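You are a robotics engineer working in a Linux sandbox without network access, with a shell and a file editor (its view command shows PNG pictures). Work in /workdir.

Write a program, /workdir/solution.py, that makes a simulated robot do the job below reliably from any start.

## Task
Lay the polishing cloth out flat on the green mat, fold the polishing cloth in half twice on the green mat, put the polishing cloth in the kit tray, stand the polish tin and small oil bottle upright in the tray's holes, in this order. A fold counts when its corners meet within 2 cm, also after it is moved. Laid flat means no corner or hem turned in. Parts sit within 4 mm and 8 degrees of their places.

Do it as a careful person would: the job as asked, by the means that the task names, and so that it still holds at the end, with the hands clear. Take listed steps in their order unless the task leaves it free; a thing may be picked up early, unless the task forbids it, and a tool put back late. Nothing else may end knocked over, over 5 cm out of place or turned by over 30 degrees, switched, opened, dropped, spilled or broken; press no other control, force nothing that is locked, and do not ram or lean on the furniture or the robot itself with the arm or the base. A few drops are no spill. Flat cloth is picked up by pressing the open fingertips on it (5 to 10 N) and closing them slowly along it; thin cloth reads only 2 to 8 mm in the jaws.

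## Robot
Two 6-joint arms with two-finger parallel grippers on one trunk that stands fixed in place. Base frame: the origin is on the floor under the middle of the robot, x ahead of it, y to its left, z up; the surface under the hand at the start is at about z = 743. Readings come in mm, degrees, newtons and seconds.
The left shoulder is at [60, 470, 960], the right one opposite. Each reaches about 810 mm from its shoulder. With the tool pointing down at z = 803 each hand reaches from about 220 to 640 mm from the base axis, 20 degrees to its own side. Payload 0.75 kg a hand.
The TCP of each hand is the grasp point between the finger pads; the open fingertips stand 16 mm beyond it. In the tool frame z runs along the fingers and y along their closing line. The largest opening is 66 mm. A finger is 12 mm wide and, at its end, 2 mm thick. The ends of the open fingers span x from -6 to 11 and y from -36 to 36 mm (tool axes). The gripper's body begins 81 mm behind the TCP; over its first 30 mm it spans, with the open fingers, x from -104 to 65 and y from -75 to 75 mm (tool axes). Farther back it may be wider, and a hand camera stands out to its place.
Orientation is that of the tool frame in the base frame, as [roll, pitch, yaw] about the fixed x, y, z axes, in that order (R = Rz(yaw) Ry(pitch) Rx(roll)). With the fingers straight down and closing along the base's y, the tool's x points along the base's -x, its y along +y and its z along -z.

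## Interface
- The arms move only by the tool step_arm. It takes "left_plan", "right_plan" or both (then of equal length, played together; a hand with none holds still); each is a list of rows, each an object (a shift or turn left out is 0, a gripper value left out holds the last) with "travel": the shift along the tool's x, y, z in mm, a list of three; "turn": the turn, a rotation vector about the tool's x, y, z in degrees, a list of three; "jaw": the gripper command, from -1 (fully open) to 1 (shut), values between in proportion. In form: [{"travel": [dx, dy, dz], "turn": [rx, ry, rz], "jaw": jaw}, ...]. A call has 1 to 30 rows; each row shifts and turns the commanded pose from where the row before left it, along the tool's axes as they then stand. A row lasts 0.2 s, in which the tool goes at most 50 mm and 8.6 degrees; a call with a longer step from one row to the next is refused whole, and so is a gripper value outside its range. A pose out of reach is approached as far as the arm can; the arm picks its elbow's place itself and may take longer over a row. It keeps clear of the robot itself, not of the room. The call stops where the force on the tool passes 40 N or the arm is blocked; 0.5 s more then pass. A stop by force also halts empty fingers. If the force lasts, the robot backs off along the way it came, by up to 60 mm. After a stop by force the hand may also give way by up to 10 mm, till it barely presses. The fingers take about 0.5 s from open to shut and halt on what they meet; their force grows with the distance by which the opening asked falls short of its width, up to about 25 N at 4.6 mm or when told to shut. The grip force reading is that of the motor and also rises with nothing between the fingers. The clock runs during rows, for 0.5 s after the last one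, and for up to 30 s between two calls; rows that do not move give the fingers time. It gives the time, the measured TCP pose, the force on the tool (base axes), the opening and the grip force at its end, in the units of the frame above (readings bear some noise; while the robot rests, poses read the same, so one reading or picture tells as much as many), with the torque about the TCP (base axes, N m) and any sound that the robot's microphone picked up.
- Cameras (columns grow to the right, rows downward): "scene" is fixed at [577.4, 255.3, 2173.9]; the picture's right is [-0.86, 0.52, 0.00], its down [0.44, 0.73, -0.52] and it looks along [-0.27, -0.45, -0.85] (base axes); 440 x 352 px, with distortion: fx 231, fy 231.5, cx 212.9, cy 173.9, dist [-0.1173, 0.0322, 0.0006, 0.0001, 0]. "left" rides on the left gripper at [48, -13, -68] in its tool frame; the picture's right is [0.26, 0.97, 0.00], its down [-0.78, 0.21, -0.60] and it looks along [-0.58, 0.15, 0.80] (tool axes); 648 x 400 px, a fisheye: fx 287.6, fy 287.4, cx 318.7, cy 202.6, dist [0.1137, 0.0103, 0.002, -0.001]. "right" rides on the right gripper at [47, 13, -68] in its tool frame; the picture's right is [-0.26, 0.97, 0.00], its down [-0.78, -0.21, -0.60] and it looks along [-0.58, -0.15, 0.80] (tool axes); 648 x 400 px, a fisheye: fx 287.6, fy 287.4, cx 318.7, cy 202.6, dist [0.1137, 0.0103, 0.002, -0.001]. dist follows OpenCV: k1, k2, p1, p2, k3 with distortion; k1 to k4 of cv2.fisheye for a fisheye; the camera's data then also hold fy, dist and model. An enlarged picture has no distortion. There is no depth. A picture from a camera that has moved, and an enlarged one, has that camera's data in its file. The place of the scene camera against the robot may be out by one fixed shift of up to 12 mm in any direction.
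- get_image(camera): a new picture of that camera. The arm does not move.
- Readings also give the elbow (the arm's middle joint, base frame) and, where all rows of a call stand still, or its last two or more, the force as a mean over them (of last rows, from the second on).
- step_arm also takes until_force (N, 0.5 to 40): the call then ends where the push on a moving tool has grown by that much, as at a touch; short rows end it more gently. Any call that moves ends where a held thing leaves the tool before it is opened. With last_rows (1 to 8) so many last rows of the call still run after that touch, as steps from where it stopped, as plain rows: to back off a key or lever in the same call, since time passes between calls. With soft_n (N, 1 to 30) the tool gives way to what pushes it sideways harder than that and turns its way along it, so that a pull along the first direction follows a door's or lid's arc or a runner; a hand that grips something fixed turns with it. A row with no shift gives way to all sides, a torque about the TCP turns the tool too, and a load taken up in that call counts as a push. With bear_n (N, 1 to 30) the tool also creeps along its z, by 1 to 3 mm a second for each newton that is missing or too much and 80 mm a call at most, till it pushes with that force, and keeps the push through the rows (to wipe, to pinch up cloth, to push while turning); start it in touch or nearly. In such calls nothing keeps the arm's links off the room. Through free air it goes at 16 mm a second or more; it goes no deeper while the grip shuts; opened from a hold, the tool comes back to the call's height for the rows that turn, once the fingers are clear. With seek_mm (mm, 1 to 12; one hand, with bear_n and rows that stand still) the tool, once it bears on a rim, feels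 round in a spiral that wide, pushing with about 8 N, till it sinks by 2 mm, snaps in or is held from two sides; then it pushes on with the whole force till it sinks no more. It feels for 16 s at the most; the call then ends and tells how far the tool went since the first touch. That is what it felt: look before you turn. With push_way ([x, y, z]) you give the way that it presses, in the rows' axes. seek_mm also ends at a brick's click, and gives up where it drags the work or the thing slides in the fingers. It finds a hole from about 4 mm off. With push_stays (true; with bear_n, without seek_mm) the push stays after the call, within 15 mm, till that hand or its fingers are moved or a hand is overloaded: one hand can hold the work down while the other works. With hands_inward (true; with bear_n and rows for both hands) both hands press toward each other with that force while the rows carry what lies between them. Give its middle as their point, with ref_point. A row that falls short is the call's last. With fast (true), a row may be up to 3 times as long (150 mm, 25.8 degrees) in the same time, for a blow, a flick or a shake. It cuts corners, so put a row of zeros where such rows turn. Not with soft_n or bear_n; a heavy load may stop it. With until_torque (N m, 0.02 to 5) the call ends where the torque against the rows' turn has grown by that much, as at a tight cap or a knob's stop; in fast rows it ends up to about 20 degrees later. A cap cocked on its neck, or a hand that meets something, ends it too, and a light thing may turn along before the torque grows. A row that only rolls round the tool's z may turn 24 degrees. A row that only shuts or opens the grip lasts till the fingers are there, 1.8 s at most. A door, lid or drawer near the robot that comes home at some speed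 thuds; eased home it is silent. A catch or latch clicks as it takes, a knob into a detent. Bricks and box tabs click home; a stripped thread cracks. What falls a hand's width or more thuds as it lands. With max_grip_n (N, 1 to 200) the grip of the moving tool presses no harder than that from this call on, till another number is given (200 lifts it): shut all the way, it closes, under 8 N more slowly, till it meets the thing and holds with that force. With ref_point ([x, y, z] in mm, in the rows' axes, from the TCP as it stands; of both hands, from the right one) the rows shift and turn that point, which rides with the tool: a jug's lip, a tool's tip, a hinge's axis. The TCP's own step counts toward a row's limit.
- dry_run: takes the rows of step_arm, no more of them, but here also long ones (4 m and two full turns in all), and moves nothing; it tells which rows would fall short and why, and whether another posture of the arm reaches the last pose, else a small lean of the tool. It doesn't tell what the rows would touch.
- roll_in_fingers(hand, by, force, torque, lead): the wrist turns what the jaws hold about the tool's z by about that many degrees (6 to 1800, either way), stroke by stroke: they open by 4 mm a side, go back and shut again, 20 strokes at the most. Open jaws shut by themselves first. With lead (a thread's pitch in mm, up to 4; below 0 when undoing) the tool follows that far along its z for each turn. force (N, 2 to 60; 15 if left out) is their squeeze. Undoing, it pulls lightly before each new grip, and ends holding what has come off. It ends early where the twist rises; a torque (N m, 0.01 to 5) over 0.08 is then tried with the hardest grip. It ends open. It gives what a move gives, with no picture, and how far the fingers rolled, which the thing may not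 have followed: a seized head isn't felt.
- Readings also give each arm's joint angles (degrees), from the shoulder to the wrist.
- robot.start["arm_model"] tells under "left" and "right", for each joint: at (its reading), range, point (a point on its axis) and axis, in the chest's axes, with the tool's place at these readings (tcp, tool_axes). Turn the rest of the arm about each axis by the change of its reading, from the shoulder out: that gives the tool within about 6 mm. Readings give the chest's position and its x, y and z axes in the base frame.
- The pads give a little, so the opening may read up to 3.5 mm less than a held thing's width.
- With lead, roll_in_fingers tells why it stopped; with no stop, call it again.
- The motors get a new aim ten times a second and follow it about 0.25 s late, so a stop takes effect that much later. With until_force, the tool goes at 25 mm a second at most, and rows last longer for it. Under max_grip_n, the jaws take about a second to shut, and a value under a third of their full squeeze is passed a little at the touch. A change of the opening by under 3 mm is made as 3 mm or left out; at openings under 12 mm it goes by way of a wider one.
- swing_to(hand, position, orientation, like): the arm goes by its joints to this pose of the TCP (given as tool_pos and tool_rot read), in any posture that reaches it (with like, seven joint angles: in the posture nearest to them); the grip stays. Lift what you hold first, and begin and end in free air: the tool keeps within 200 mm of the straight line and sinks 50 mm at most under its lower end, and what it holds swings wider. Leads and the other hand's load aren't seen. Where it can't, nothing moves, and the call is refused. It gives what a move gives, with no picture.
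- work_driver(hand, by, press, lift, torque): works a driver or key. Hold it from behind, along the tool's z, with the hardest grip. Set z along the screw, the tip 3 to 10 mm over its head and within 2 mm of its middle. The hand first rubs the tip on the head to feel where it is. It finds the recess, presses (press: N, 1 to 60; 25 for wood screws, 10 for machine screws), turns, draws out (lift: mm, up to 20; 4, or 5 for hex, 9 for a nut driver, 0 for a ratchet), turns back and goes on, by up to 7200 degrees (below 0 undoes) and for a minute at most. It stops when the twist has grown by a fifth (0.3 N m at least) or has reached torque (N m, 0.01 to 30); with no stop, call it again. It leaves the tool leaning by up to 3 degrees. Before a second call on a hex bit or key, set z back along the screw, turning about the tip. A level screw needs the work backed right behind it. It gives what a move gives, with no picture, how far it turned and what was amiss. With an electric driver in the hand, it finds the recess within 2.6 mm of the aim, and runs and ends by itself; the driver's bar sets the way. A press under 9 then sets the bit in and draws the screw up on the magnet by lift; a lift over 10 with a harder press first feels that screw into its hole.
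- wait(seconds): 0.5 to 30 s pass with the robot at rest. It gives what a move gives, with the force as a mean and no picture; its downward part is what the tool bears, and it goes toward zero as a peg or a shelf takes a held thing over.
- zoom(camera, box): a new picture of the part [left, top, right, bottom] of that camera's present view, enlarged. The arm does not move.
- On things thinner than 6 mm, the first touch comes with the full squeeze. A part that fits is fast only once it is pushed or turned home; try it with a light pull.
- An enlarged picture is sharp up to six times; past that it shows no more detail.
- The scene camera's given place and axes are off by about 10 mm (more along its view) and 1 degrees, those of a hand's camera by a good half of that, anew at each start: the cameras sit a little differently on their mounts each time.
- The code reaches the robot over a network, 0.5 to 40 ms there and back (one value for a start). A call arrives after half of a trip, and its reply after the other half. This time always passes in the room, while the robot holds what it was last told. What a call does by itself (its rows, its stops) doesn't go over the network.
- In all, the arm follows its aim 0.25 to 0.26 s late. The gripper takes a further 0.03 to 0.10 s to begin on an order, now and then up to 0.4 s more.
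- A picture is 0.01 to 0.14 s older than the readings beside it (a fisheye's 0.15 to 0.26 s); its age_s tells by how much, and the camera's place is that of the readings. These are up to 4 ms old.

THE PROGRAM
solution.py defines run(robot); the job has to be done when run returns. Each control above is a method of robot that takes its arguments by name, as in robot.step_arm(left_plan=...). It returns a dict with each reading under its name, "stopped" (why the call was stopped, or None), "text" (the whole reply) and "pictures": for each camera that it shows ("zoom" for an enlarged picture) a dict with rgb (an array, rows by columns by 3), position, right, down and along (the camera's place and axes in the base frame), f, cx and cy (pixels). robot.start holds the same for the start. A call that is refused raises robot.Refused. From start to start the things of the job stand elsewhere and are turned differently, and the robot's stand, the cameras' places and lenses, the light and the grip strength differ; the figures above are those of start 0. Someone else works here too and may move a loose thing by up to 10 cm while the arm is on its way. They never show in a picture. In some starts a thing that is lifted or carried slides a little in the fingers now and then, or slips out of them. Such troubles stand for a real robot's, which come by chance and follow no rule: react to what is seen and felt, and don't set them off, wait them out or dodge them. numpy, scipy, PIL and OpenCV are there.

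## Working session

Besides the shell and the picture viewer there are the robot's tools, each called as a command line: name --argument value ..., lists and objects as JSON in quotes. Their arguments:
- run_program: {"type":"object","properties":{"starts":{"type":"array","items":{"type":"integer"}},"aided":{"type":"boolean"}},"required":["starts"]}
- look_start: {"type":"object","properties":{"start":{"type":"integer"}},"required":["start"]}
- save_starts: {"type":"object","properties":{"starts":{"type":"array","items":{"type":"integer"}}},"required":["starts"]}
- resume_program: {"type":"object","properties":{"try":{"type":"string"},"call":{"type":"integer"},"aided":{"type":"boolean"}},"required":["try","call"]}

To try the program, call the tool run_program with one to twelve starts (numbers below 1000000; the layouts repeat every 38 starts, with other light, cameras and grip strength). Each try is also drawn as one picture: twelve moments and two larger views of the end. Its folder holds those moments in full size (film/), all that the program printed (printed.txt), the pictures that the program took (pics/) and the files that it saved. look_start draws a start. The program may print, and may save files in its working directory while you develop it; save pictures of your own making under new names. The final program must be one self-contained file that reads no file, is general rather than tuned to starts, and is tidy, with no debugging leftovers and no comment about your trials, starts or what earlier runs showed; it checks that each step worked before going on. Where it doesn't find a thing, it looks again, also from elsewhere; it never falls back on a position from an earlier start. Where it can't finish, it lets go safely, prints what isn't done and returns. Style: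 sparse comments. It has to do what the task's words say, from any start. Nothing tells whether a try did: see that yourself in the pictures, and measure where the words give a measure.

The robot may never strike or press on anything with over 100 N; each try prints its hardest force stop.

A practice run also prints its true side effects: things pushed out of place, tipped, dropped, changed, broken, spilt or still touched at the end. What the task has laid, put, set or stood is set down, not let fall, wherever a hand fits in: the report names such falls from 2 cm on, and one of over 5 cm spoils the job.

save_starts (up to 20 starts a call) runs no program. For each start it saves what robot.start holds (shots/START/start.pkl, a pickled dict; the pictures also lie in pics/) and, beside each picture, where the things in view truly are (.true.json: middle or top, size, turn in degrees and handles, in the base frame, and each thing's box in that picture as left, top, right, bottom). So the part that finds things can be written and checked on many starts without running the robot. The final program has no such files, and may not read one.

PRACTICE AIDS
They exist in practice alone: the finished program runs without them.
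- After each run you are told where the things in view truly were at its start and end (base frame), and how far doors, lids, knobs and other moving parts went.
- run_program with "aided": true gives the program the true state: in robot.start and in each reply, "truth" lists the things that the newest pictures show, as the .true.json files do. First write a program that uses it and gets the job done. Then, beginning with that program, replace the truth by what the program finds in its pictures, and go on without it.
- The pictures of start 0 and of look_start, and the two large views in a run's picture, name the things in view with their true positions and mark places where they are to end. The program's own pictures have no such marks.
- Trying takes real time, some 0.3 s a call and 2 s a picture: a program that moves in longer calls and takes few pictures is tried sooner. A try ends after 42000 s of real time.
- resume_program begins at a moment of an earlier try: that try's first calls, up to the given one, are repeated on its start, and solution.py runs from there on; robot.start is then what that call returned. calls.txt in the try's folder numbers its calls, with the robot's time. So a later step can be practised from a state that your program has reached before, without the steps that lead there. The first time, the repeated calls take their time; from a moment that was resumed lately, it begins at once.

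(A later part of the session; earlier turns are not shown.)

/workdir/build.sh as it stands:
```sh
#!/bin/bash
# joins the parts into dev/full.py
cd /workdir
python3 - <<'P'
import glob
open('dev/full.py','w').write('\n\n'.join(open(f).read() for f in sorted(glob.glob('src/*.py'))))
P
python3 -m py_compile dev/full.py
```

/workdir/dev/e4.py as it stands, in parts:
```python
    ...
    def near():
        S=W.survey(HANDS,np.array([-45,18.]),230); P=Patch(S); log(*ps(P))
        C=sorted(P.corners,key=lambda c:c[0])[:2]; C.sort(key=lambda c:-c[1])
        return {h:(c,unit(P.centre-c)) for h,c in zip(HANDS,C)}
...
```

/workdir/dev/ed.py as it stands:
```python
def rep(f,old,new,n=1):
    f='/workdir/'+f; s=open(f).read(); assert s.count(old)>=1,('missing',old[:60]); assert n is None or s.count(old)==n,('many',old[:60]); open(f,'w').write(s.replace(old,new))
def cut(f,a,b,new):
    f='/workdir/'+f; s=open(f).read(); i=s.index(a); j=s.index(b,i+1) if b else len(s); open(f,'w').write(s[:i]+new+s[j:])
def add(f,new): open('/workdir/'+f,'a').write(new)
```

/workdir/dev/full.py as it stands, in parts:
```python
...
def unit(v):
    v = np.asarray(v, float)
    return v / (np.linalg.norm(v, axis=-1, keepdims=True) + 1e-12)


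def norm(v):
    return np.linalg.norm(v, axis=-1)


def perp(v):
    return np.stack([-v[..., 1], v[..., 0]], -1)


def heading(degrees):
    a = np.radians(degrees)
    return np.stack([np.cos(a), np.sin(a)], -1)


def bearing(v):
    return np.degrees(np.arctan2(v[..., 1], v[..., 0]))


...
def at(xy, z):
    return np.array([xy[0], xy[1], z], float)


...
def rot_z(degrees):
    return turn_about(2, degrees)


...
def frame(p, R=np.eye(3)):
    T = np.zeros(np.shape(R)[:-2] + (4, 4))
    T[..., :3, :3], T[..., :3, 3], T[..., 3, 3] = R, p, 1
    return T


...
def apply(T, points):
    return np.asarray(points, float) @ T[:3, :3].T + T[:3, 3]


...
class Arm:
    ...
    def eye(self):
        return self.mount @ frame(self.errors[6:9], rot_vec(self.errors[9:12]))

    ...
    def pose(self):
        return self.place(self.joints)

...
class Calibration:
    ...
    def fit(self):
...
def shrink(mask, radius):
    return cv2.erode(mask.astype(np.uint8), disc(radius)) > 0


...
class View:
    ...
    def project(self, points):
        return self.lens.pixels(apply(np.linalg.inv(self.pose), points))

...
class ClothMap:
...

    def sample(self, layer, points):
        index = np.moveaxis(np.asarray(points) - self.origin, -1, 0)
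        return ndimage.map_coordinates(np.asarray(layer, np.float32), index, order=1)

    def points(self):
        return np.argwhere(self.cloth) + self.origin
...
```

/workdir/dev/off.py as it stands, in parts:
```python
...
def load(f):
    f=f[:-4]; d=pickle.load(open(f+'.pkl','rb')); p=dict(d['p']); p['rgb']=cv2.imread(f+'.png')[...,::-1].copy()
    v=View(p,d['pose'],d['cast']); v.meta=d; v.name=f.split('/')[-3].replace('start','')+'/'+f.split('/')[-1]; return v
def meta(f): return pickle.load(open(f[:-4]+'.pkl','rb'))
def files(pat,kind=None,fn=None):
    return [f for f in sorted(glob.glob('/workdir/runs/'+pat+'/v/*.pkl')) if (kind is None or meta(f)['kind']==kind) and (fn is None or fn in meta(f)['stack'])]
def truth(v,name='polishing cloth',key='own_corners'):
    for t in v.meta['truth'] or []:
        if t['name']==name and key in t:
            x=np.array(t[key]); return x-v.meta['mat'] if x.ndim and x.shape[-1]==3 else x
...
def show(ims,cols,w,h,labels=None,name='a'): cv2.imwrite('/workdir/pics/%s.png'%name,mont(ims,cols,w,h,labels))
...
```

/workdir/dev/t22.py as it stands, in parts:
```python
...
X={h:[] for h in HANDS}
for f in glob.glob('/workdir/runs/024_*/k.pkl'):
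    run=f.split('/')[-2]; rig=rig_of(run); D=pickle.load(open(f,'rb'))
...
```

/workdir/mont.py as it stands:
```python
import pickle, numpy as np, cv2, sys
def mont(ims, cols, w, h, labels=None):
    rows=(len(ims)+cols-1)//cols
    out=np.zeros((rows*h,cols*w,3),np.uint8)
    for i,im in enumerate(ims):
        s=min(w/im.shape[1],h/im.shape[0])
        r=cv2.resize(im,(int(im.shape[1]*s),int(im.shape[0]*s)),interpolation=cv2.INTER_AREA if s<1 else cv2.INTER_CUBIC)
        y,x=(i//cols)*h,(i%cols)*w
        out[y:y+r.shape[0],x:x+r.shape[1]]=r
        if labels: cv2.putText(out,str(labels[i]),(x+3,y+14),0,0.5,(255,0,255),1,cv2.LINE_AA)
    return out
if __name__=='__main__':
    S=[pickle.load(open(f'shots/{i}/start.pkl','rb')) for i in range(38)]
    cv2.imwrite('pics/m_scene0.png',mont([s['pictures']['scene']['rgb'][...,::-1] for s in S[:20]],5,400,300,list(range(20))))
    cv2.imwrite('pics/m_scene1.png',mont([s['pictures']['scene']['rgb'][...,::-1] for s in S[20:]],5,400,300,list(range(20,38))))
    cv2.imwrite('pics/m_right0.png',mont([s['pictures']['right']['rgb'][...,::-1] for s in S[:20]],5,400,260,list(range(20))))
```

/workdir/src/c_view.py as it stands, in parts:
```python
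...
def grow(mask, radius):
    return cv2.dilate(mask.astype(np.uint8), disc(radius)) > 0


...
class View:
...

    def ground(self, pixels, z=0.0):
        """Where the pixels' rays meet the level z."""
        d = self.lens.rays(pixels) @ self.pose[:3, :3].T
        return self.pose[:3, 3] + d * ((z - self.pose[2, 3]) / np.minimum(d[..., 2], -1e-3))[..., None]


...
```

View /workdir/pics/a.png

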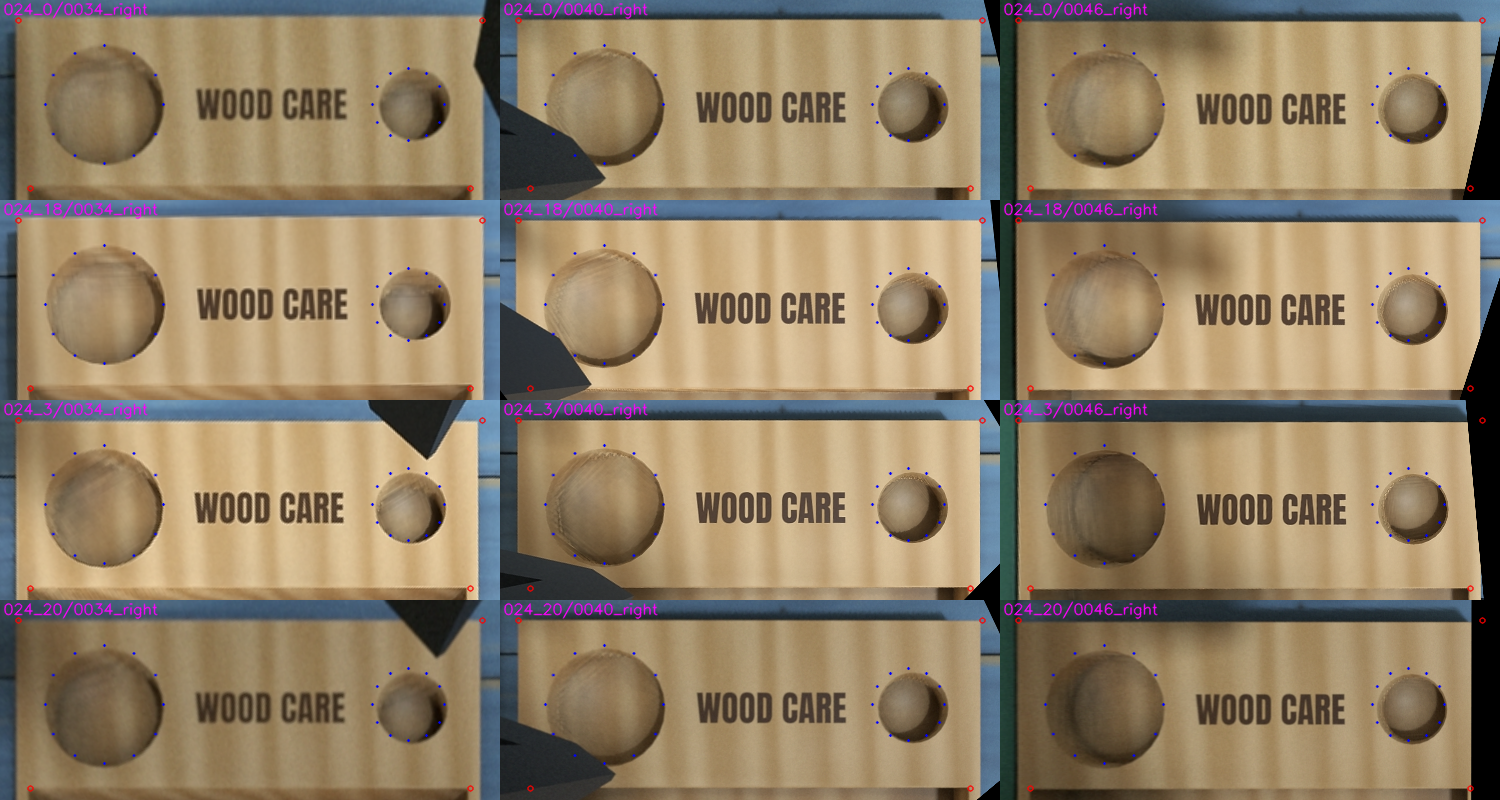

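```bash
cd /workdir/dev; cat > t24.py <<'P'
from off import *
ims=[];lab=[]
for s,k,name in ((18,2,'small oil bottle'),(33,2,'small oil bottle'),(27,2,'small oil bottle'),(3,2,'small oil bottle'),(8,1,'polish tin'),(12,1,'polish tin')):
    f=[f for f in files('024_start%d'%s,'zoom') if 'left' in f][k]; v=load(f); c=truth(v,name,'centre'); im=v.rgb[...,::-1].copy()
    im=cv2.resize(im,None,fx=2,fy=2,interpolation=cv2.INTER_CUBIC)
    rings=((75,10),(62,10),(50,16),(38,16),(14,16),(0,16)) if k==2 else ((28,27.5),(28,24.5),(0,27.5),(18,27.5))
    for z,r in rings:
        for u in v.project(np.c_[c[:2]+r*heading(np.arange(0,360,15)),np.full(24,z-3)]): cv2.circle(im,(int(u[0]*2+.5),int(u[1]*2+.5)),2,(0,255,0),-1)
    u=(v.project(c)*2).astype(int); R=330; im=cv2.copyMakeBorder(im,R,R,R,R,0)[u[1]:u[1]+2*R,u[0]:u[0]+2*R]
    ims.append(im[::-1,::-1]); lab.append(v.name)
    e=unit((v.pose[:3,3]-c)[:2])
    for z,r in (((75,0),(56,13),(45,16),(30,16),(8,16)) if k==2 else ((28,21),(28,26),(10,27))):
        p=v.project(at(c[:2]+r*e,z-3)).astype(int); print('(%d,%d: %.2f %.2f %.1f)'%(z,r,v.over_red[p[1],p[0]],v.over_blue[p[1],p[0]],v.light[p[1],p[0]]),end=' ')
    print()
show(ims,3,500,500,lab)
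P
python3 t24.py
```

```text
(75,0: 0.03 0.08 3.9) (56,13: -0.62 0.78 3.8) (45,16: -0.04 0.28 4.9) (30,16: -0.04 0.27 4.8) (8,16: 0.19 -0.06 4.6) 
(75,0: 0.02 0.10 3.9) (56,13: -0.54 0.65 4.0) (45,16: -0.02 0.23 5.0) (30,16: -0.01 0.23 5.0) (8,16: 0.18 -0.06 4.5) 
(75,0: -0.01 0.08 3.9) (56,13: -0.60 0.69 3.8) (45,16: 0.02 0.23 5.0) (30,16: 0.04 0.20 4.9) (8,16: 0.21 -0.07 4.4) 
(75,0: 0.04 0.10 4.2) (56,13: -0.62 1.08 3.8) (45,16: 0.00 0.15 4.0) (30,16: 0.08 0.14 4.7) (8,16: 0.23 -0.06 4.6) 
(28,21: -1.22 0.33 3.7) (28,26: -0.06 0.29 4.8) (10,27: 0.23 -0.01 4.3) 
(28,21: -1.28 0.37 3.5) (28,26: -0.02 0.22 4.5) (10,27: 0.17 -0.02 4.2) 
```

View /workdir/pics/a.png

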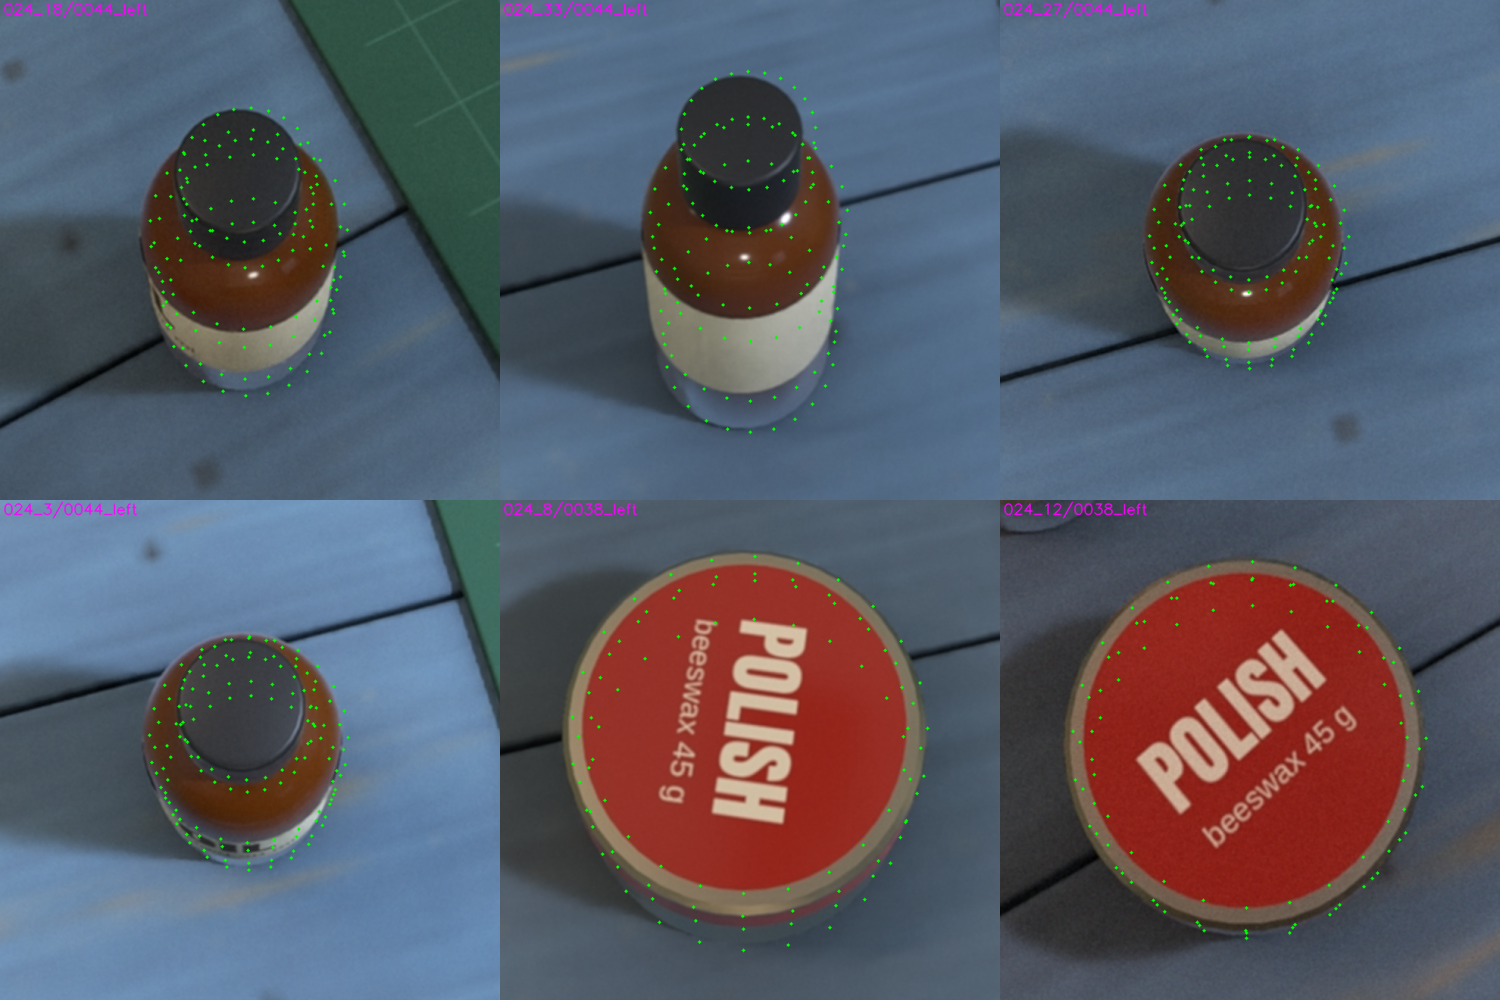

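```bash
cd /workdir; cat > src/g_kitsight.py <<'P'
# ---------------------------------------------------------------- seeing the kit

BENCH = -3.0
TRAY_TOP = 27.0
TRAY_FLOOR = 2.0
TRAY_HALF = np.array([155.0, 116.0])
WELL = np.array([-39.0, 0.0, 0.0])
WELL_HALF = np.array([110.0, 110.0])


def climb(score, start, scales, steps):
    """Searches ever finer grids for the values that score best; returns them and their score."""
    grid = np.array(list(itertools.product(*[np.arange(-2, 3) * s if s else [0] for s in scales])))
    for step in steps:
        scores = score(start + step * grid, step)
        start = start + step * grid[np.argmax(scores - 1e-4 * norm(grid))]
    return start, scores.max()


class Part:
    """A round thing that stands upright, known by the colours along some of its rings."""

    def __init__(self, name, radius, height, grip, hole, play, depth, rings):
        self.name, self.radius, self.height, self.grip = name, radius, height, grip
        self.hole, self.play, self.depth, self.rings = at(hole, TRAY_TOP), play, depth, rings

    def find(self, view, near=None, within=25.0, held=False):
        """The middle of the part's foot, or None."""
        red = np.clip((-view.over_red - 0.25) / 0.6, 0, 1) * (view.over_blue < 0.7)
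        brown = np.clip((-view.over_red - 0.12) / 0.25, 0, 1) * np.clip((view.over_red + 1.2) / 0.2, 0, 1)
        grey = np.exp(-(view.over_red ** 2 + (view.over_blue - 0.15) ** 2) / 0.2 ** 2)
        layers = {"red": red, "not red": 1 - red, "brown": brown, "not brown": 1 - brown, "grey": grey}

        def score(feet, _=None):
            facing = bearing(view.pose[:3, 3] - feet)[:, None]
            shares = []
            for colour, rings in self.rings.items():
                z, radius, angle = np.array([(z, radius, side * angle) for z, radius, *arc in rings
                                             for angle in np.arange(*arc, 12) for side in (-1, 1)]).T
                ring = radius[:, None] * heading(facing + angle)
                points = feet[:, None] + np.dstack([ring, np.broadcast_to(z, ring.shape[:2])])
                shares.append(view.sample(layers[colour], points).mean(1))
            return np.prod(shares, 0)

        colour, rings = next(iter(self.rings.items()))
        level = BENCH if near is None else near[2]
        seen = view.ground(np.argwhere(grow(layers[colour] > 0.7, 3))[::3, ::-1], level + rings[0][0])
        cells = np.unique(np.round(seen[np.abs(seen).max(1) < 700, :2] / 12), axis=0)
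        cells = np.unique((4 * cells[:, None] + np.argwhere(np.ones((9, 9))) - 4).reshape(-1, 2), axis=0)
        feet = np.c_[3 * cells, np.full(len(cells), level)]
        feet = feet if near is None else feet[norm(feet - near) < within]
        if not len(feet):
            return None
        foot, quality = climb(score, feet[np.argmax(score(feet))], [1, 1, 1.5 * held], [1.5, 1, 0.6, 0.4, 0.2])
        return foot if quality > 0.36 else None


# rings by colour: height, radius, and arc to either side of the direction toward the camera
TIN = Part("polish tin", 27.5, 28.0, 16.0, (111.3, 72.5), 2.0, 13.0, {
    "red": [(28, 21, 6, 180), (28, 23, 6, 180), (28, 23.9, 6, 180)],
    "not red": [(28, 24.9, 6, 180), (28, 26, 6, 180)]})
BOTTLE = Part("small oil bottle", 16.0, 75.0, 30.0, (111.3, -82.0), 1.5, 20.0, {
    "brown": [(55, 14.3, 6, 115), (60, 11.5, 6, 105), (48, 15.5, 6, 80)],
    "grey": [(75, 8.3, 6, 180), (65, 9, 6, 90), (41, 16, 6, 60), (30, 16, 6, 45)],
    "not brown": [(50, 17.2, 70, 130), (43, 16.3, 6, 70), (75, 8.8, 6, 180)]})


def tray_edges(eye):
    """Points on the tray's edges in its own frame, the way off the wood, and which are its outline."""
    points, normals = [], []
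    for centre, half in ((np.zeros(2), TRAY_HALF), (WELL[:2], WELL_HALF)):
        for normal in np.round(heading(np.arange(4) * 90)):
            points.append(centre + half * (normal + perp(normal) * np.linspace(-0.95, 0.95, 30)[:, None]))
            normals.append(np.tile(normal, (30, 1)))
    for part in (TIN, BOTTLE):
        normals.append(heading(np.arange(30) * 12))
        points.append(part.hole[:2] - (part.radius + part.play) * normals[-1])
    points, normals = np.vstack(points), np.vstack(normals)
    outline = np.arange(len(points)) < 120
    walls = outline & (((eye[:2] - points) * normals).sum(1) > 0)
    return np.c_[points, np.where(walls, BENCH, TRAY_TOP)], np.c_[normals, np.zeros(len(points))], outline


def fit_tray(view, guess, scales, steps):
    """The tray's pose near a guess, and the share of its edges that are seen there."""
    points, normals, outline = tray_edges(apply(np.linalg.inv(guess), view.pose[:3, 3]))

    def score(moves, step):
        poses = guess @ frame(moves[:, :3], rot_z(moves[:, 3]))
        sides = [(points + side * max(0.7 * step, 0.5) * normals) @ np.swapaxes(poses[:, :3, :3], 1, 2)
                 + poses[:, None, :3, 3] for side in (-1, 1)]
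        colour = np.diff([view.sample(view.over_red, side[:, outline]) for side in sides], axis=0)[0]
        shade = -np.diff([view.sample(view.light, side[:, ~outline]) for side in sides], axis=0)[0]
        return np.tanh(np.maximum(np.c_[colour, shade], 0) / 0.2).mean(1)

    move, quality = climb(score, np.zeros(4), scales, steps)
    return guess @ frame(at(move, 0), rot_z(move[3])), quality


def find_tray(view):
    """The tray's pose, with x toward its holes, from a view of all of it; or None."""
    wood = (np.hypot(view.over_red + 0.16, 0.6 * (view.over_blue - 0.3)) < 0.15) & (view.light > 3.9)
    labels, _ = ndimage.label(grow(wood, 1))
    pixels = np.argwhere(labels == np.argmax(np.bincount(labels[wood], minlength=1)))[:, ::-1]
    centre, size, angle = cv2.minAreaRect(view.ground(pixels, TRAY_TOP)[:, :2].astype(np.float32))
    if np.abs(np.sort(size)[::-1] - 2 * TRAY_HALF).max() > 35:
        return None
    fits = [fit_tray(view, frame(at(centre, 0), rot_z(angle + 90 * (size[1] > size[0]) + turn)),
                     [1, 1, 0, 0.25], [5, 3, 1.5, 0.8, 0.4]) for turn in (0, 180)]
    pose, quality = max(fits, key=lambda fit: fit[1])
    return pose if quality > 0.15 else None
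P
cd dev; python3 - <<'P'
from ed import *
rep('src/c_view.py','''    def ground(self, pixels, z=0.0):''','''    def sample(self, layer, points):
        index = np.moveaxis(self.project(points)[..., ::-1], -1, 0)
        return ndimage.map_coordinates(layer, index, order=1, mode="nearest")

    def ground(self, pixels, z=0.0):''')
P
../build.sh; cat > t25.py <<'P'
from off import *
_c=full.climb; Q=[]
def c(*a): r=_c(*a); Q.append(r[1]); return r
full.climb=c
np.set_printoptions(precision=1)
for run in sorted(glob.glob('/workdir/runs/024_*')):
    run=run.split('/')[-1]; F=[f for f in files(run) if 'see' in meta(f)['stack']]
    if not F: continue
    V=[load(f) for f in F]; L=[v for v in V if v.meta['hand']=='left']; R=[v for v in V if v.meta['hand']=='right']; out=[]
    for part,vs in((TIN,L[:4]),(BOTTLE,L[:2]+L[4:])):
        t=[truth(v,part.name,'centre') for v in L]; t=[x for x in t if x is not None][0]
        for v in vs:
            Q[:]=[0]; p=part.find(v); out.append('%s/%.2f'%('--' if p is None else '%.1f'%norm((p-t)[:2]),Q[-1]))
        out.append('|')
    for v in R[:2]:
        Q[:]=[0,0]; t0=time.time(); T=find_tray(v); out.append(('--' if T is None else '%s %.1f'%(T[:2,3]-[-40,-385],bearing(T[:2,0])))+' %.2f %.2f'%tuple(Q[-2:]))
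    print(run[9:],*out)
P
time python3 t25.py
```

```text
0 1.0/0.48 1.5/0.84 0.6/0.77 0.9/0.76 | 846.7/0.41 2.2/0.54 1.2/0.53 1.1/0.79 | [5.1 3.5] -2.0 0.13 0.19 -- 0.00 0.00
12 0.9/0.56 1.3/0.80 0.4/0.76 1.3/0.72 | 1.4/0.41 1.8/0.54 0.7/0.50 1.2/0.74 | [-0.3  0.6] -0.1 0.12 0.19 -- 0.00 0.00
17 1.4/0.50 1.0/0.76 0.7/0.72 1.4/0.70 | 0.6/0.43 1.5/0.60 1.1/0.52 1.6/0.72 | [-0.6  0.6] 0.0 0.24 0.15 [0.7 1.5] 0.1 0.42 0.30
18 0.9/0.66 1.8/0.79 0.5/0.75 1.2/0.73 | 808.2/0.42 2.5/0.48 796.1/0.48 1.6/0.75 | [3.7 3.5] -1.8 0.19 0.14 [ 0.7 -0.5] 0.1 0.20 0.31
20 1.3/0.55 2.2/0.72 0.6/0.78 1.1/0.74 | --/0.32 0.6/0.57 1.1/0.57 0.7/0.70 | [-0.7  4. ] -1.3 0.12 0.19 -- 0.00 0.00
27 1.0/0.70 1.5/0.85 0.6/0.78 1.0/0.74 | --/0.34 1.8/0.50 1.1/0.56 1.3/0.77 | [-0.4  0.9] -0.0 0.21 0.13 [0.5 1.4] 0.0 0.38 0.24
3 0.8/0.61 1.7/0.77 0.4/0.79 1.5/0.74 | --/0.25 1.4/0.62 1.2/0.57 1.2/0.71 | [-0.5  0.5] 0.1 0.23 0.14 [0.2 1.6] 0.1 0.40 0.28
33 1.6/0.69 1.9/0.82 1.1/0.76 1.2/0.74 | --/0.30 2.5/0.42 0.4/0.51 1.3/0.77 | [5.2 3.4] -1.8 0.13 0.19 -- 0.00 0.00
36 0.1/0.66 0.7/0.79 0.5/0.77 0.8/0.74 | 1.6/0.36 0.9/0.53 0.2/0.58 0.5/0.77 | [-0.6  1.2] -0.2 0.21 0.13 -- 0.00 0.00
6 0.6/0.67 1.0/0.77 0.4/0.75 1.4/0.73 | 0.9/0.43 1.4/0.58 0.6/0.48 1.0/0.77 | [-0.6 -0.9] -0.1 0.22 0.15 -- 0.00 0.00
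8 0.6/0.53 1.9/0.70 0.4/0.80 0.5/0.74 | 1.6/0.39 2.2/0.58 1.2/0.54 1.5/0.74 | [-0.3  1.4] -0.1 0.12 0.18 [-0.   1.8] -0.0 0.34 0.23
real	0m18.342s
user	0m18.122s
sys	0m0.615s
```

```bash
cd /workdir/dev; python3 - <<'P'
from ed import *
rep('src/g_kitsight.py','''    for centre, half in ((np.zeros(2), TRAY_HALF), (WELL[:2], WELL_HALF)):''','''    for centre, half in ((np.zeros(2), TRAY_HALF), (WELL[:2], -WELL_HALF)):''')
rep('src/g_kitsight.py','''seen[np.abs(seen).max(1) < 700, :2]''','''seen[norm(seen - view.pose[:3, 3]) < 700, :2]''')
P
../build.sh; cat > t26.py <<'P'
from off import *
for sh in (0,-.5,.5):
  D=[]
  for run in sorted(glob.glob('/workdir/runs/024_*')):
    run=run.split('/')[-1]; F=[f for f in files(run) if 'see' in meta(f)['stack'] and 'left' in f][:2]
    if not F: continue
    V=[load(f) for f in F]
    for v in V: v.lens.centre=v.lens.centre+sh
    a,b=(TIN.find(v) for v in V); D.append(V[0].project(a)-V[0].project(b))
  print(sh,np.mean(D,0),np.std(D,0))
ims=[]
for s in (0,12,20,36):
  for f in [f for f in files('024_start%d'%s) if 'see' in meta(f)['stack'] and 'right' in f][:2]:
    view=load(f); wood = (np.hypot(view.over_red + 0.16, 0.6 * (view.over_blue - 0.3)) < 0.15) & (view.light > 3.9)
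    im=view.rgb[...,::-1].copy(); im[wood]=im[wood]//2+[100,0,100]; ims.append(im)
    print([float(view.sample(l,np.array([[100,-385,27.]]))[0].round(2)) for l in(view.over_red,view.over_blue,view.light)],view.cast)
show(ims,4,400,300)
P
python3 t26.py
```

```text
0 [-0.32 -0.22] [0.09 0.27]
-0.5 [-0.13  0.06] [0.14 0.32]
0.5 [-0.53 -0.45] [0.09 0.21]
[-0.18000000715255737, 0.3799999952316284, 5.21999979019165] [ 0.07 -0.12]
[-0.1899999976158142, 0.4000000059604645, 5.070000171661377] [ 0.08 -0.13]
[-0.18000000715255737, 0.38999998569488525, 5.150000095367432] [ 0.07 -0.18]
[-0.18000000715255737, 0.3799999952316284, 5.019999980926514] [ 0.06 -0.15]
[-0.17000000178813934, 0.3799999952316284, 5.199999809265137] [ 0.05 -0.13]
[-0.18000000715255737, 0.3499999940395355, 4.940000057220459] [ 0.05 -0.08]
[-0.17000000178813934, 0.38999998569488525, 5.159999847412109] [ 0.05 -0.15]
[-0.1599999964237213, 0.3700000047683716, 5.070000171661377] [ 0.05 -0.12]
```

View /workdir/pics/a.png

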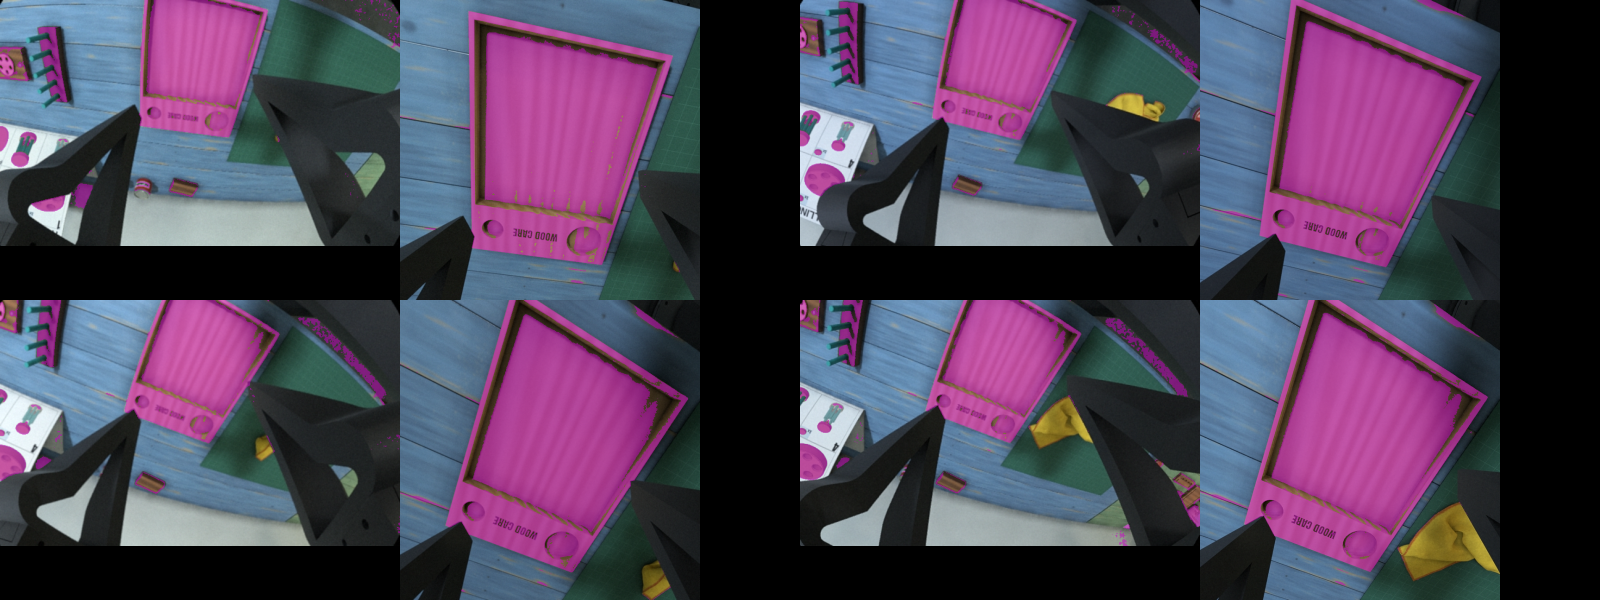

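```bash
cd /workdir/dev; python3 - <<'P'
from ed import *
rep('src/g_kitsight.py','''    wood = (np.hypot(view.over_red + 0.16, 0.6 * (view.over_blue - 0.3)) < 0.15) & (view.light > 3.9)
    labels, _ = ndimage.label(grow(wood, 1))
    pixels = np.argwhere(labels == np.argmax(np.bincount(labels[wood], minlength=1)))[:, ::-1]
''','''    wood = shrink((np.hypot(view.over_red + 0.17, 0.6 * (view.over_blue - 0.36)) < 0.15) & (view.light > 3.9), 1)
    if not wood.any():
        return None
    labels, _ = ndimage.label(grow(wood, 5))
    pixels = np.argwhere(grow(wood & (labels == np.argmax(np.bincount(labels[wood]))), 1))[:, ::-1]
''')
P
../build.sh; python3 t25.py | cut -d'|' -f2-
```

```text
 2.1/0.39 2.2/0.54 1.2/0.53 1.1/0.79 | [0.5 0. ] -0.0 0.15 0.35 [ 0.3 -0.2] 0.1 0.50 0.24
 1.4/0.41 1.8/0.54 0.7/0.50 1.2/0.74 | [0.2 0.7] 0.0 0.18 0.38 [0.5 1. ] -0.0 0.31 0.63
 0.6/0.43 1.5/0.60 1.1/0.52 1.6/0.72 | [-0.4  0.8] 0.1 0.38 0.21 [0.8 1.5] 0.1 0.63 0.38
 --/0.34 2.5/0.48 1.4/0.48 1.6/0.75 | [ 1.  -0.2] -0.1 0.34 0.16 [ 0.8 -0.3] 0.1 0.55 0.25
 --/0.32 0.6/0.57 1.1/0.57 0.7/0.70 | [-0.4  0.4] -0.1 0.34 0.17 [0.1 1.1] -0.1 0.61 0.33
 --/0.34 1.8/0.50 1.1/0.56 1.3/0.77 | [-0.1  0.8] -0.0 0.19 0.40 [0.5 1.2] 0.0 0.67 0.34
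 --/0.24 1.4/0.62 1.2/0.57 1.2/0.71 | [-0.   0.8] -0.0 0.39 0.20 [0.6 1.6] 0.1 0.62 0.36
 --/0.30 2.5/0.42 0.4/0.51 1.3/0.77 | [ 1.1 -0.9] 0.1 0.32 0.14 [ 2.1 -1.4] 0.1 0.20 0.46
 1.6/0.36 0.9/0.53 0.2/0.58 0.5/0.77 | [0.  1.1] -0.1 0.38 0.20 [0.5 1.7] -0.0 0.65 0.36
 0.9/0.43 1.4/0.58 0.6/0.48 1.0/0.77 | [-0.1 -0.9] -0.1 0.20 0.39 [ 0.3 -0.2] -0.1 0.35 0.63
 1.6/0.39 2.2/0.58 1.2/0.54 1.5/0.74 | [-0.3  1.2] 0.0 0.18 0.36 [-0.   1.9] 0.0 0.63 0.34
```

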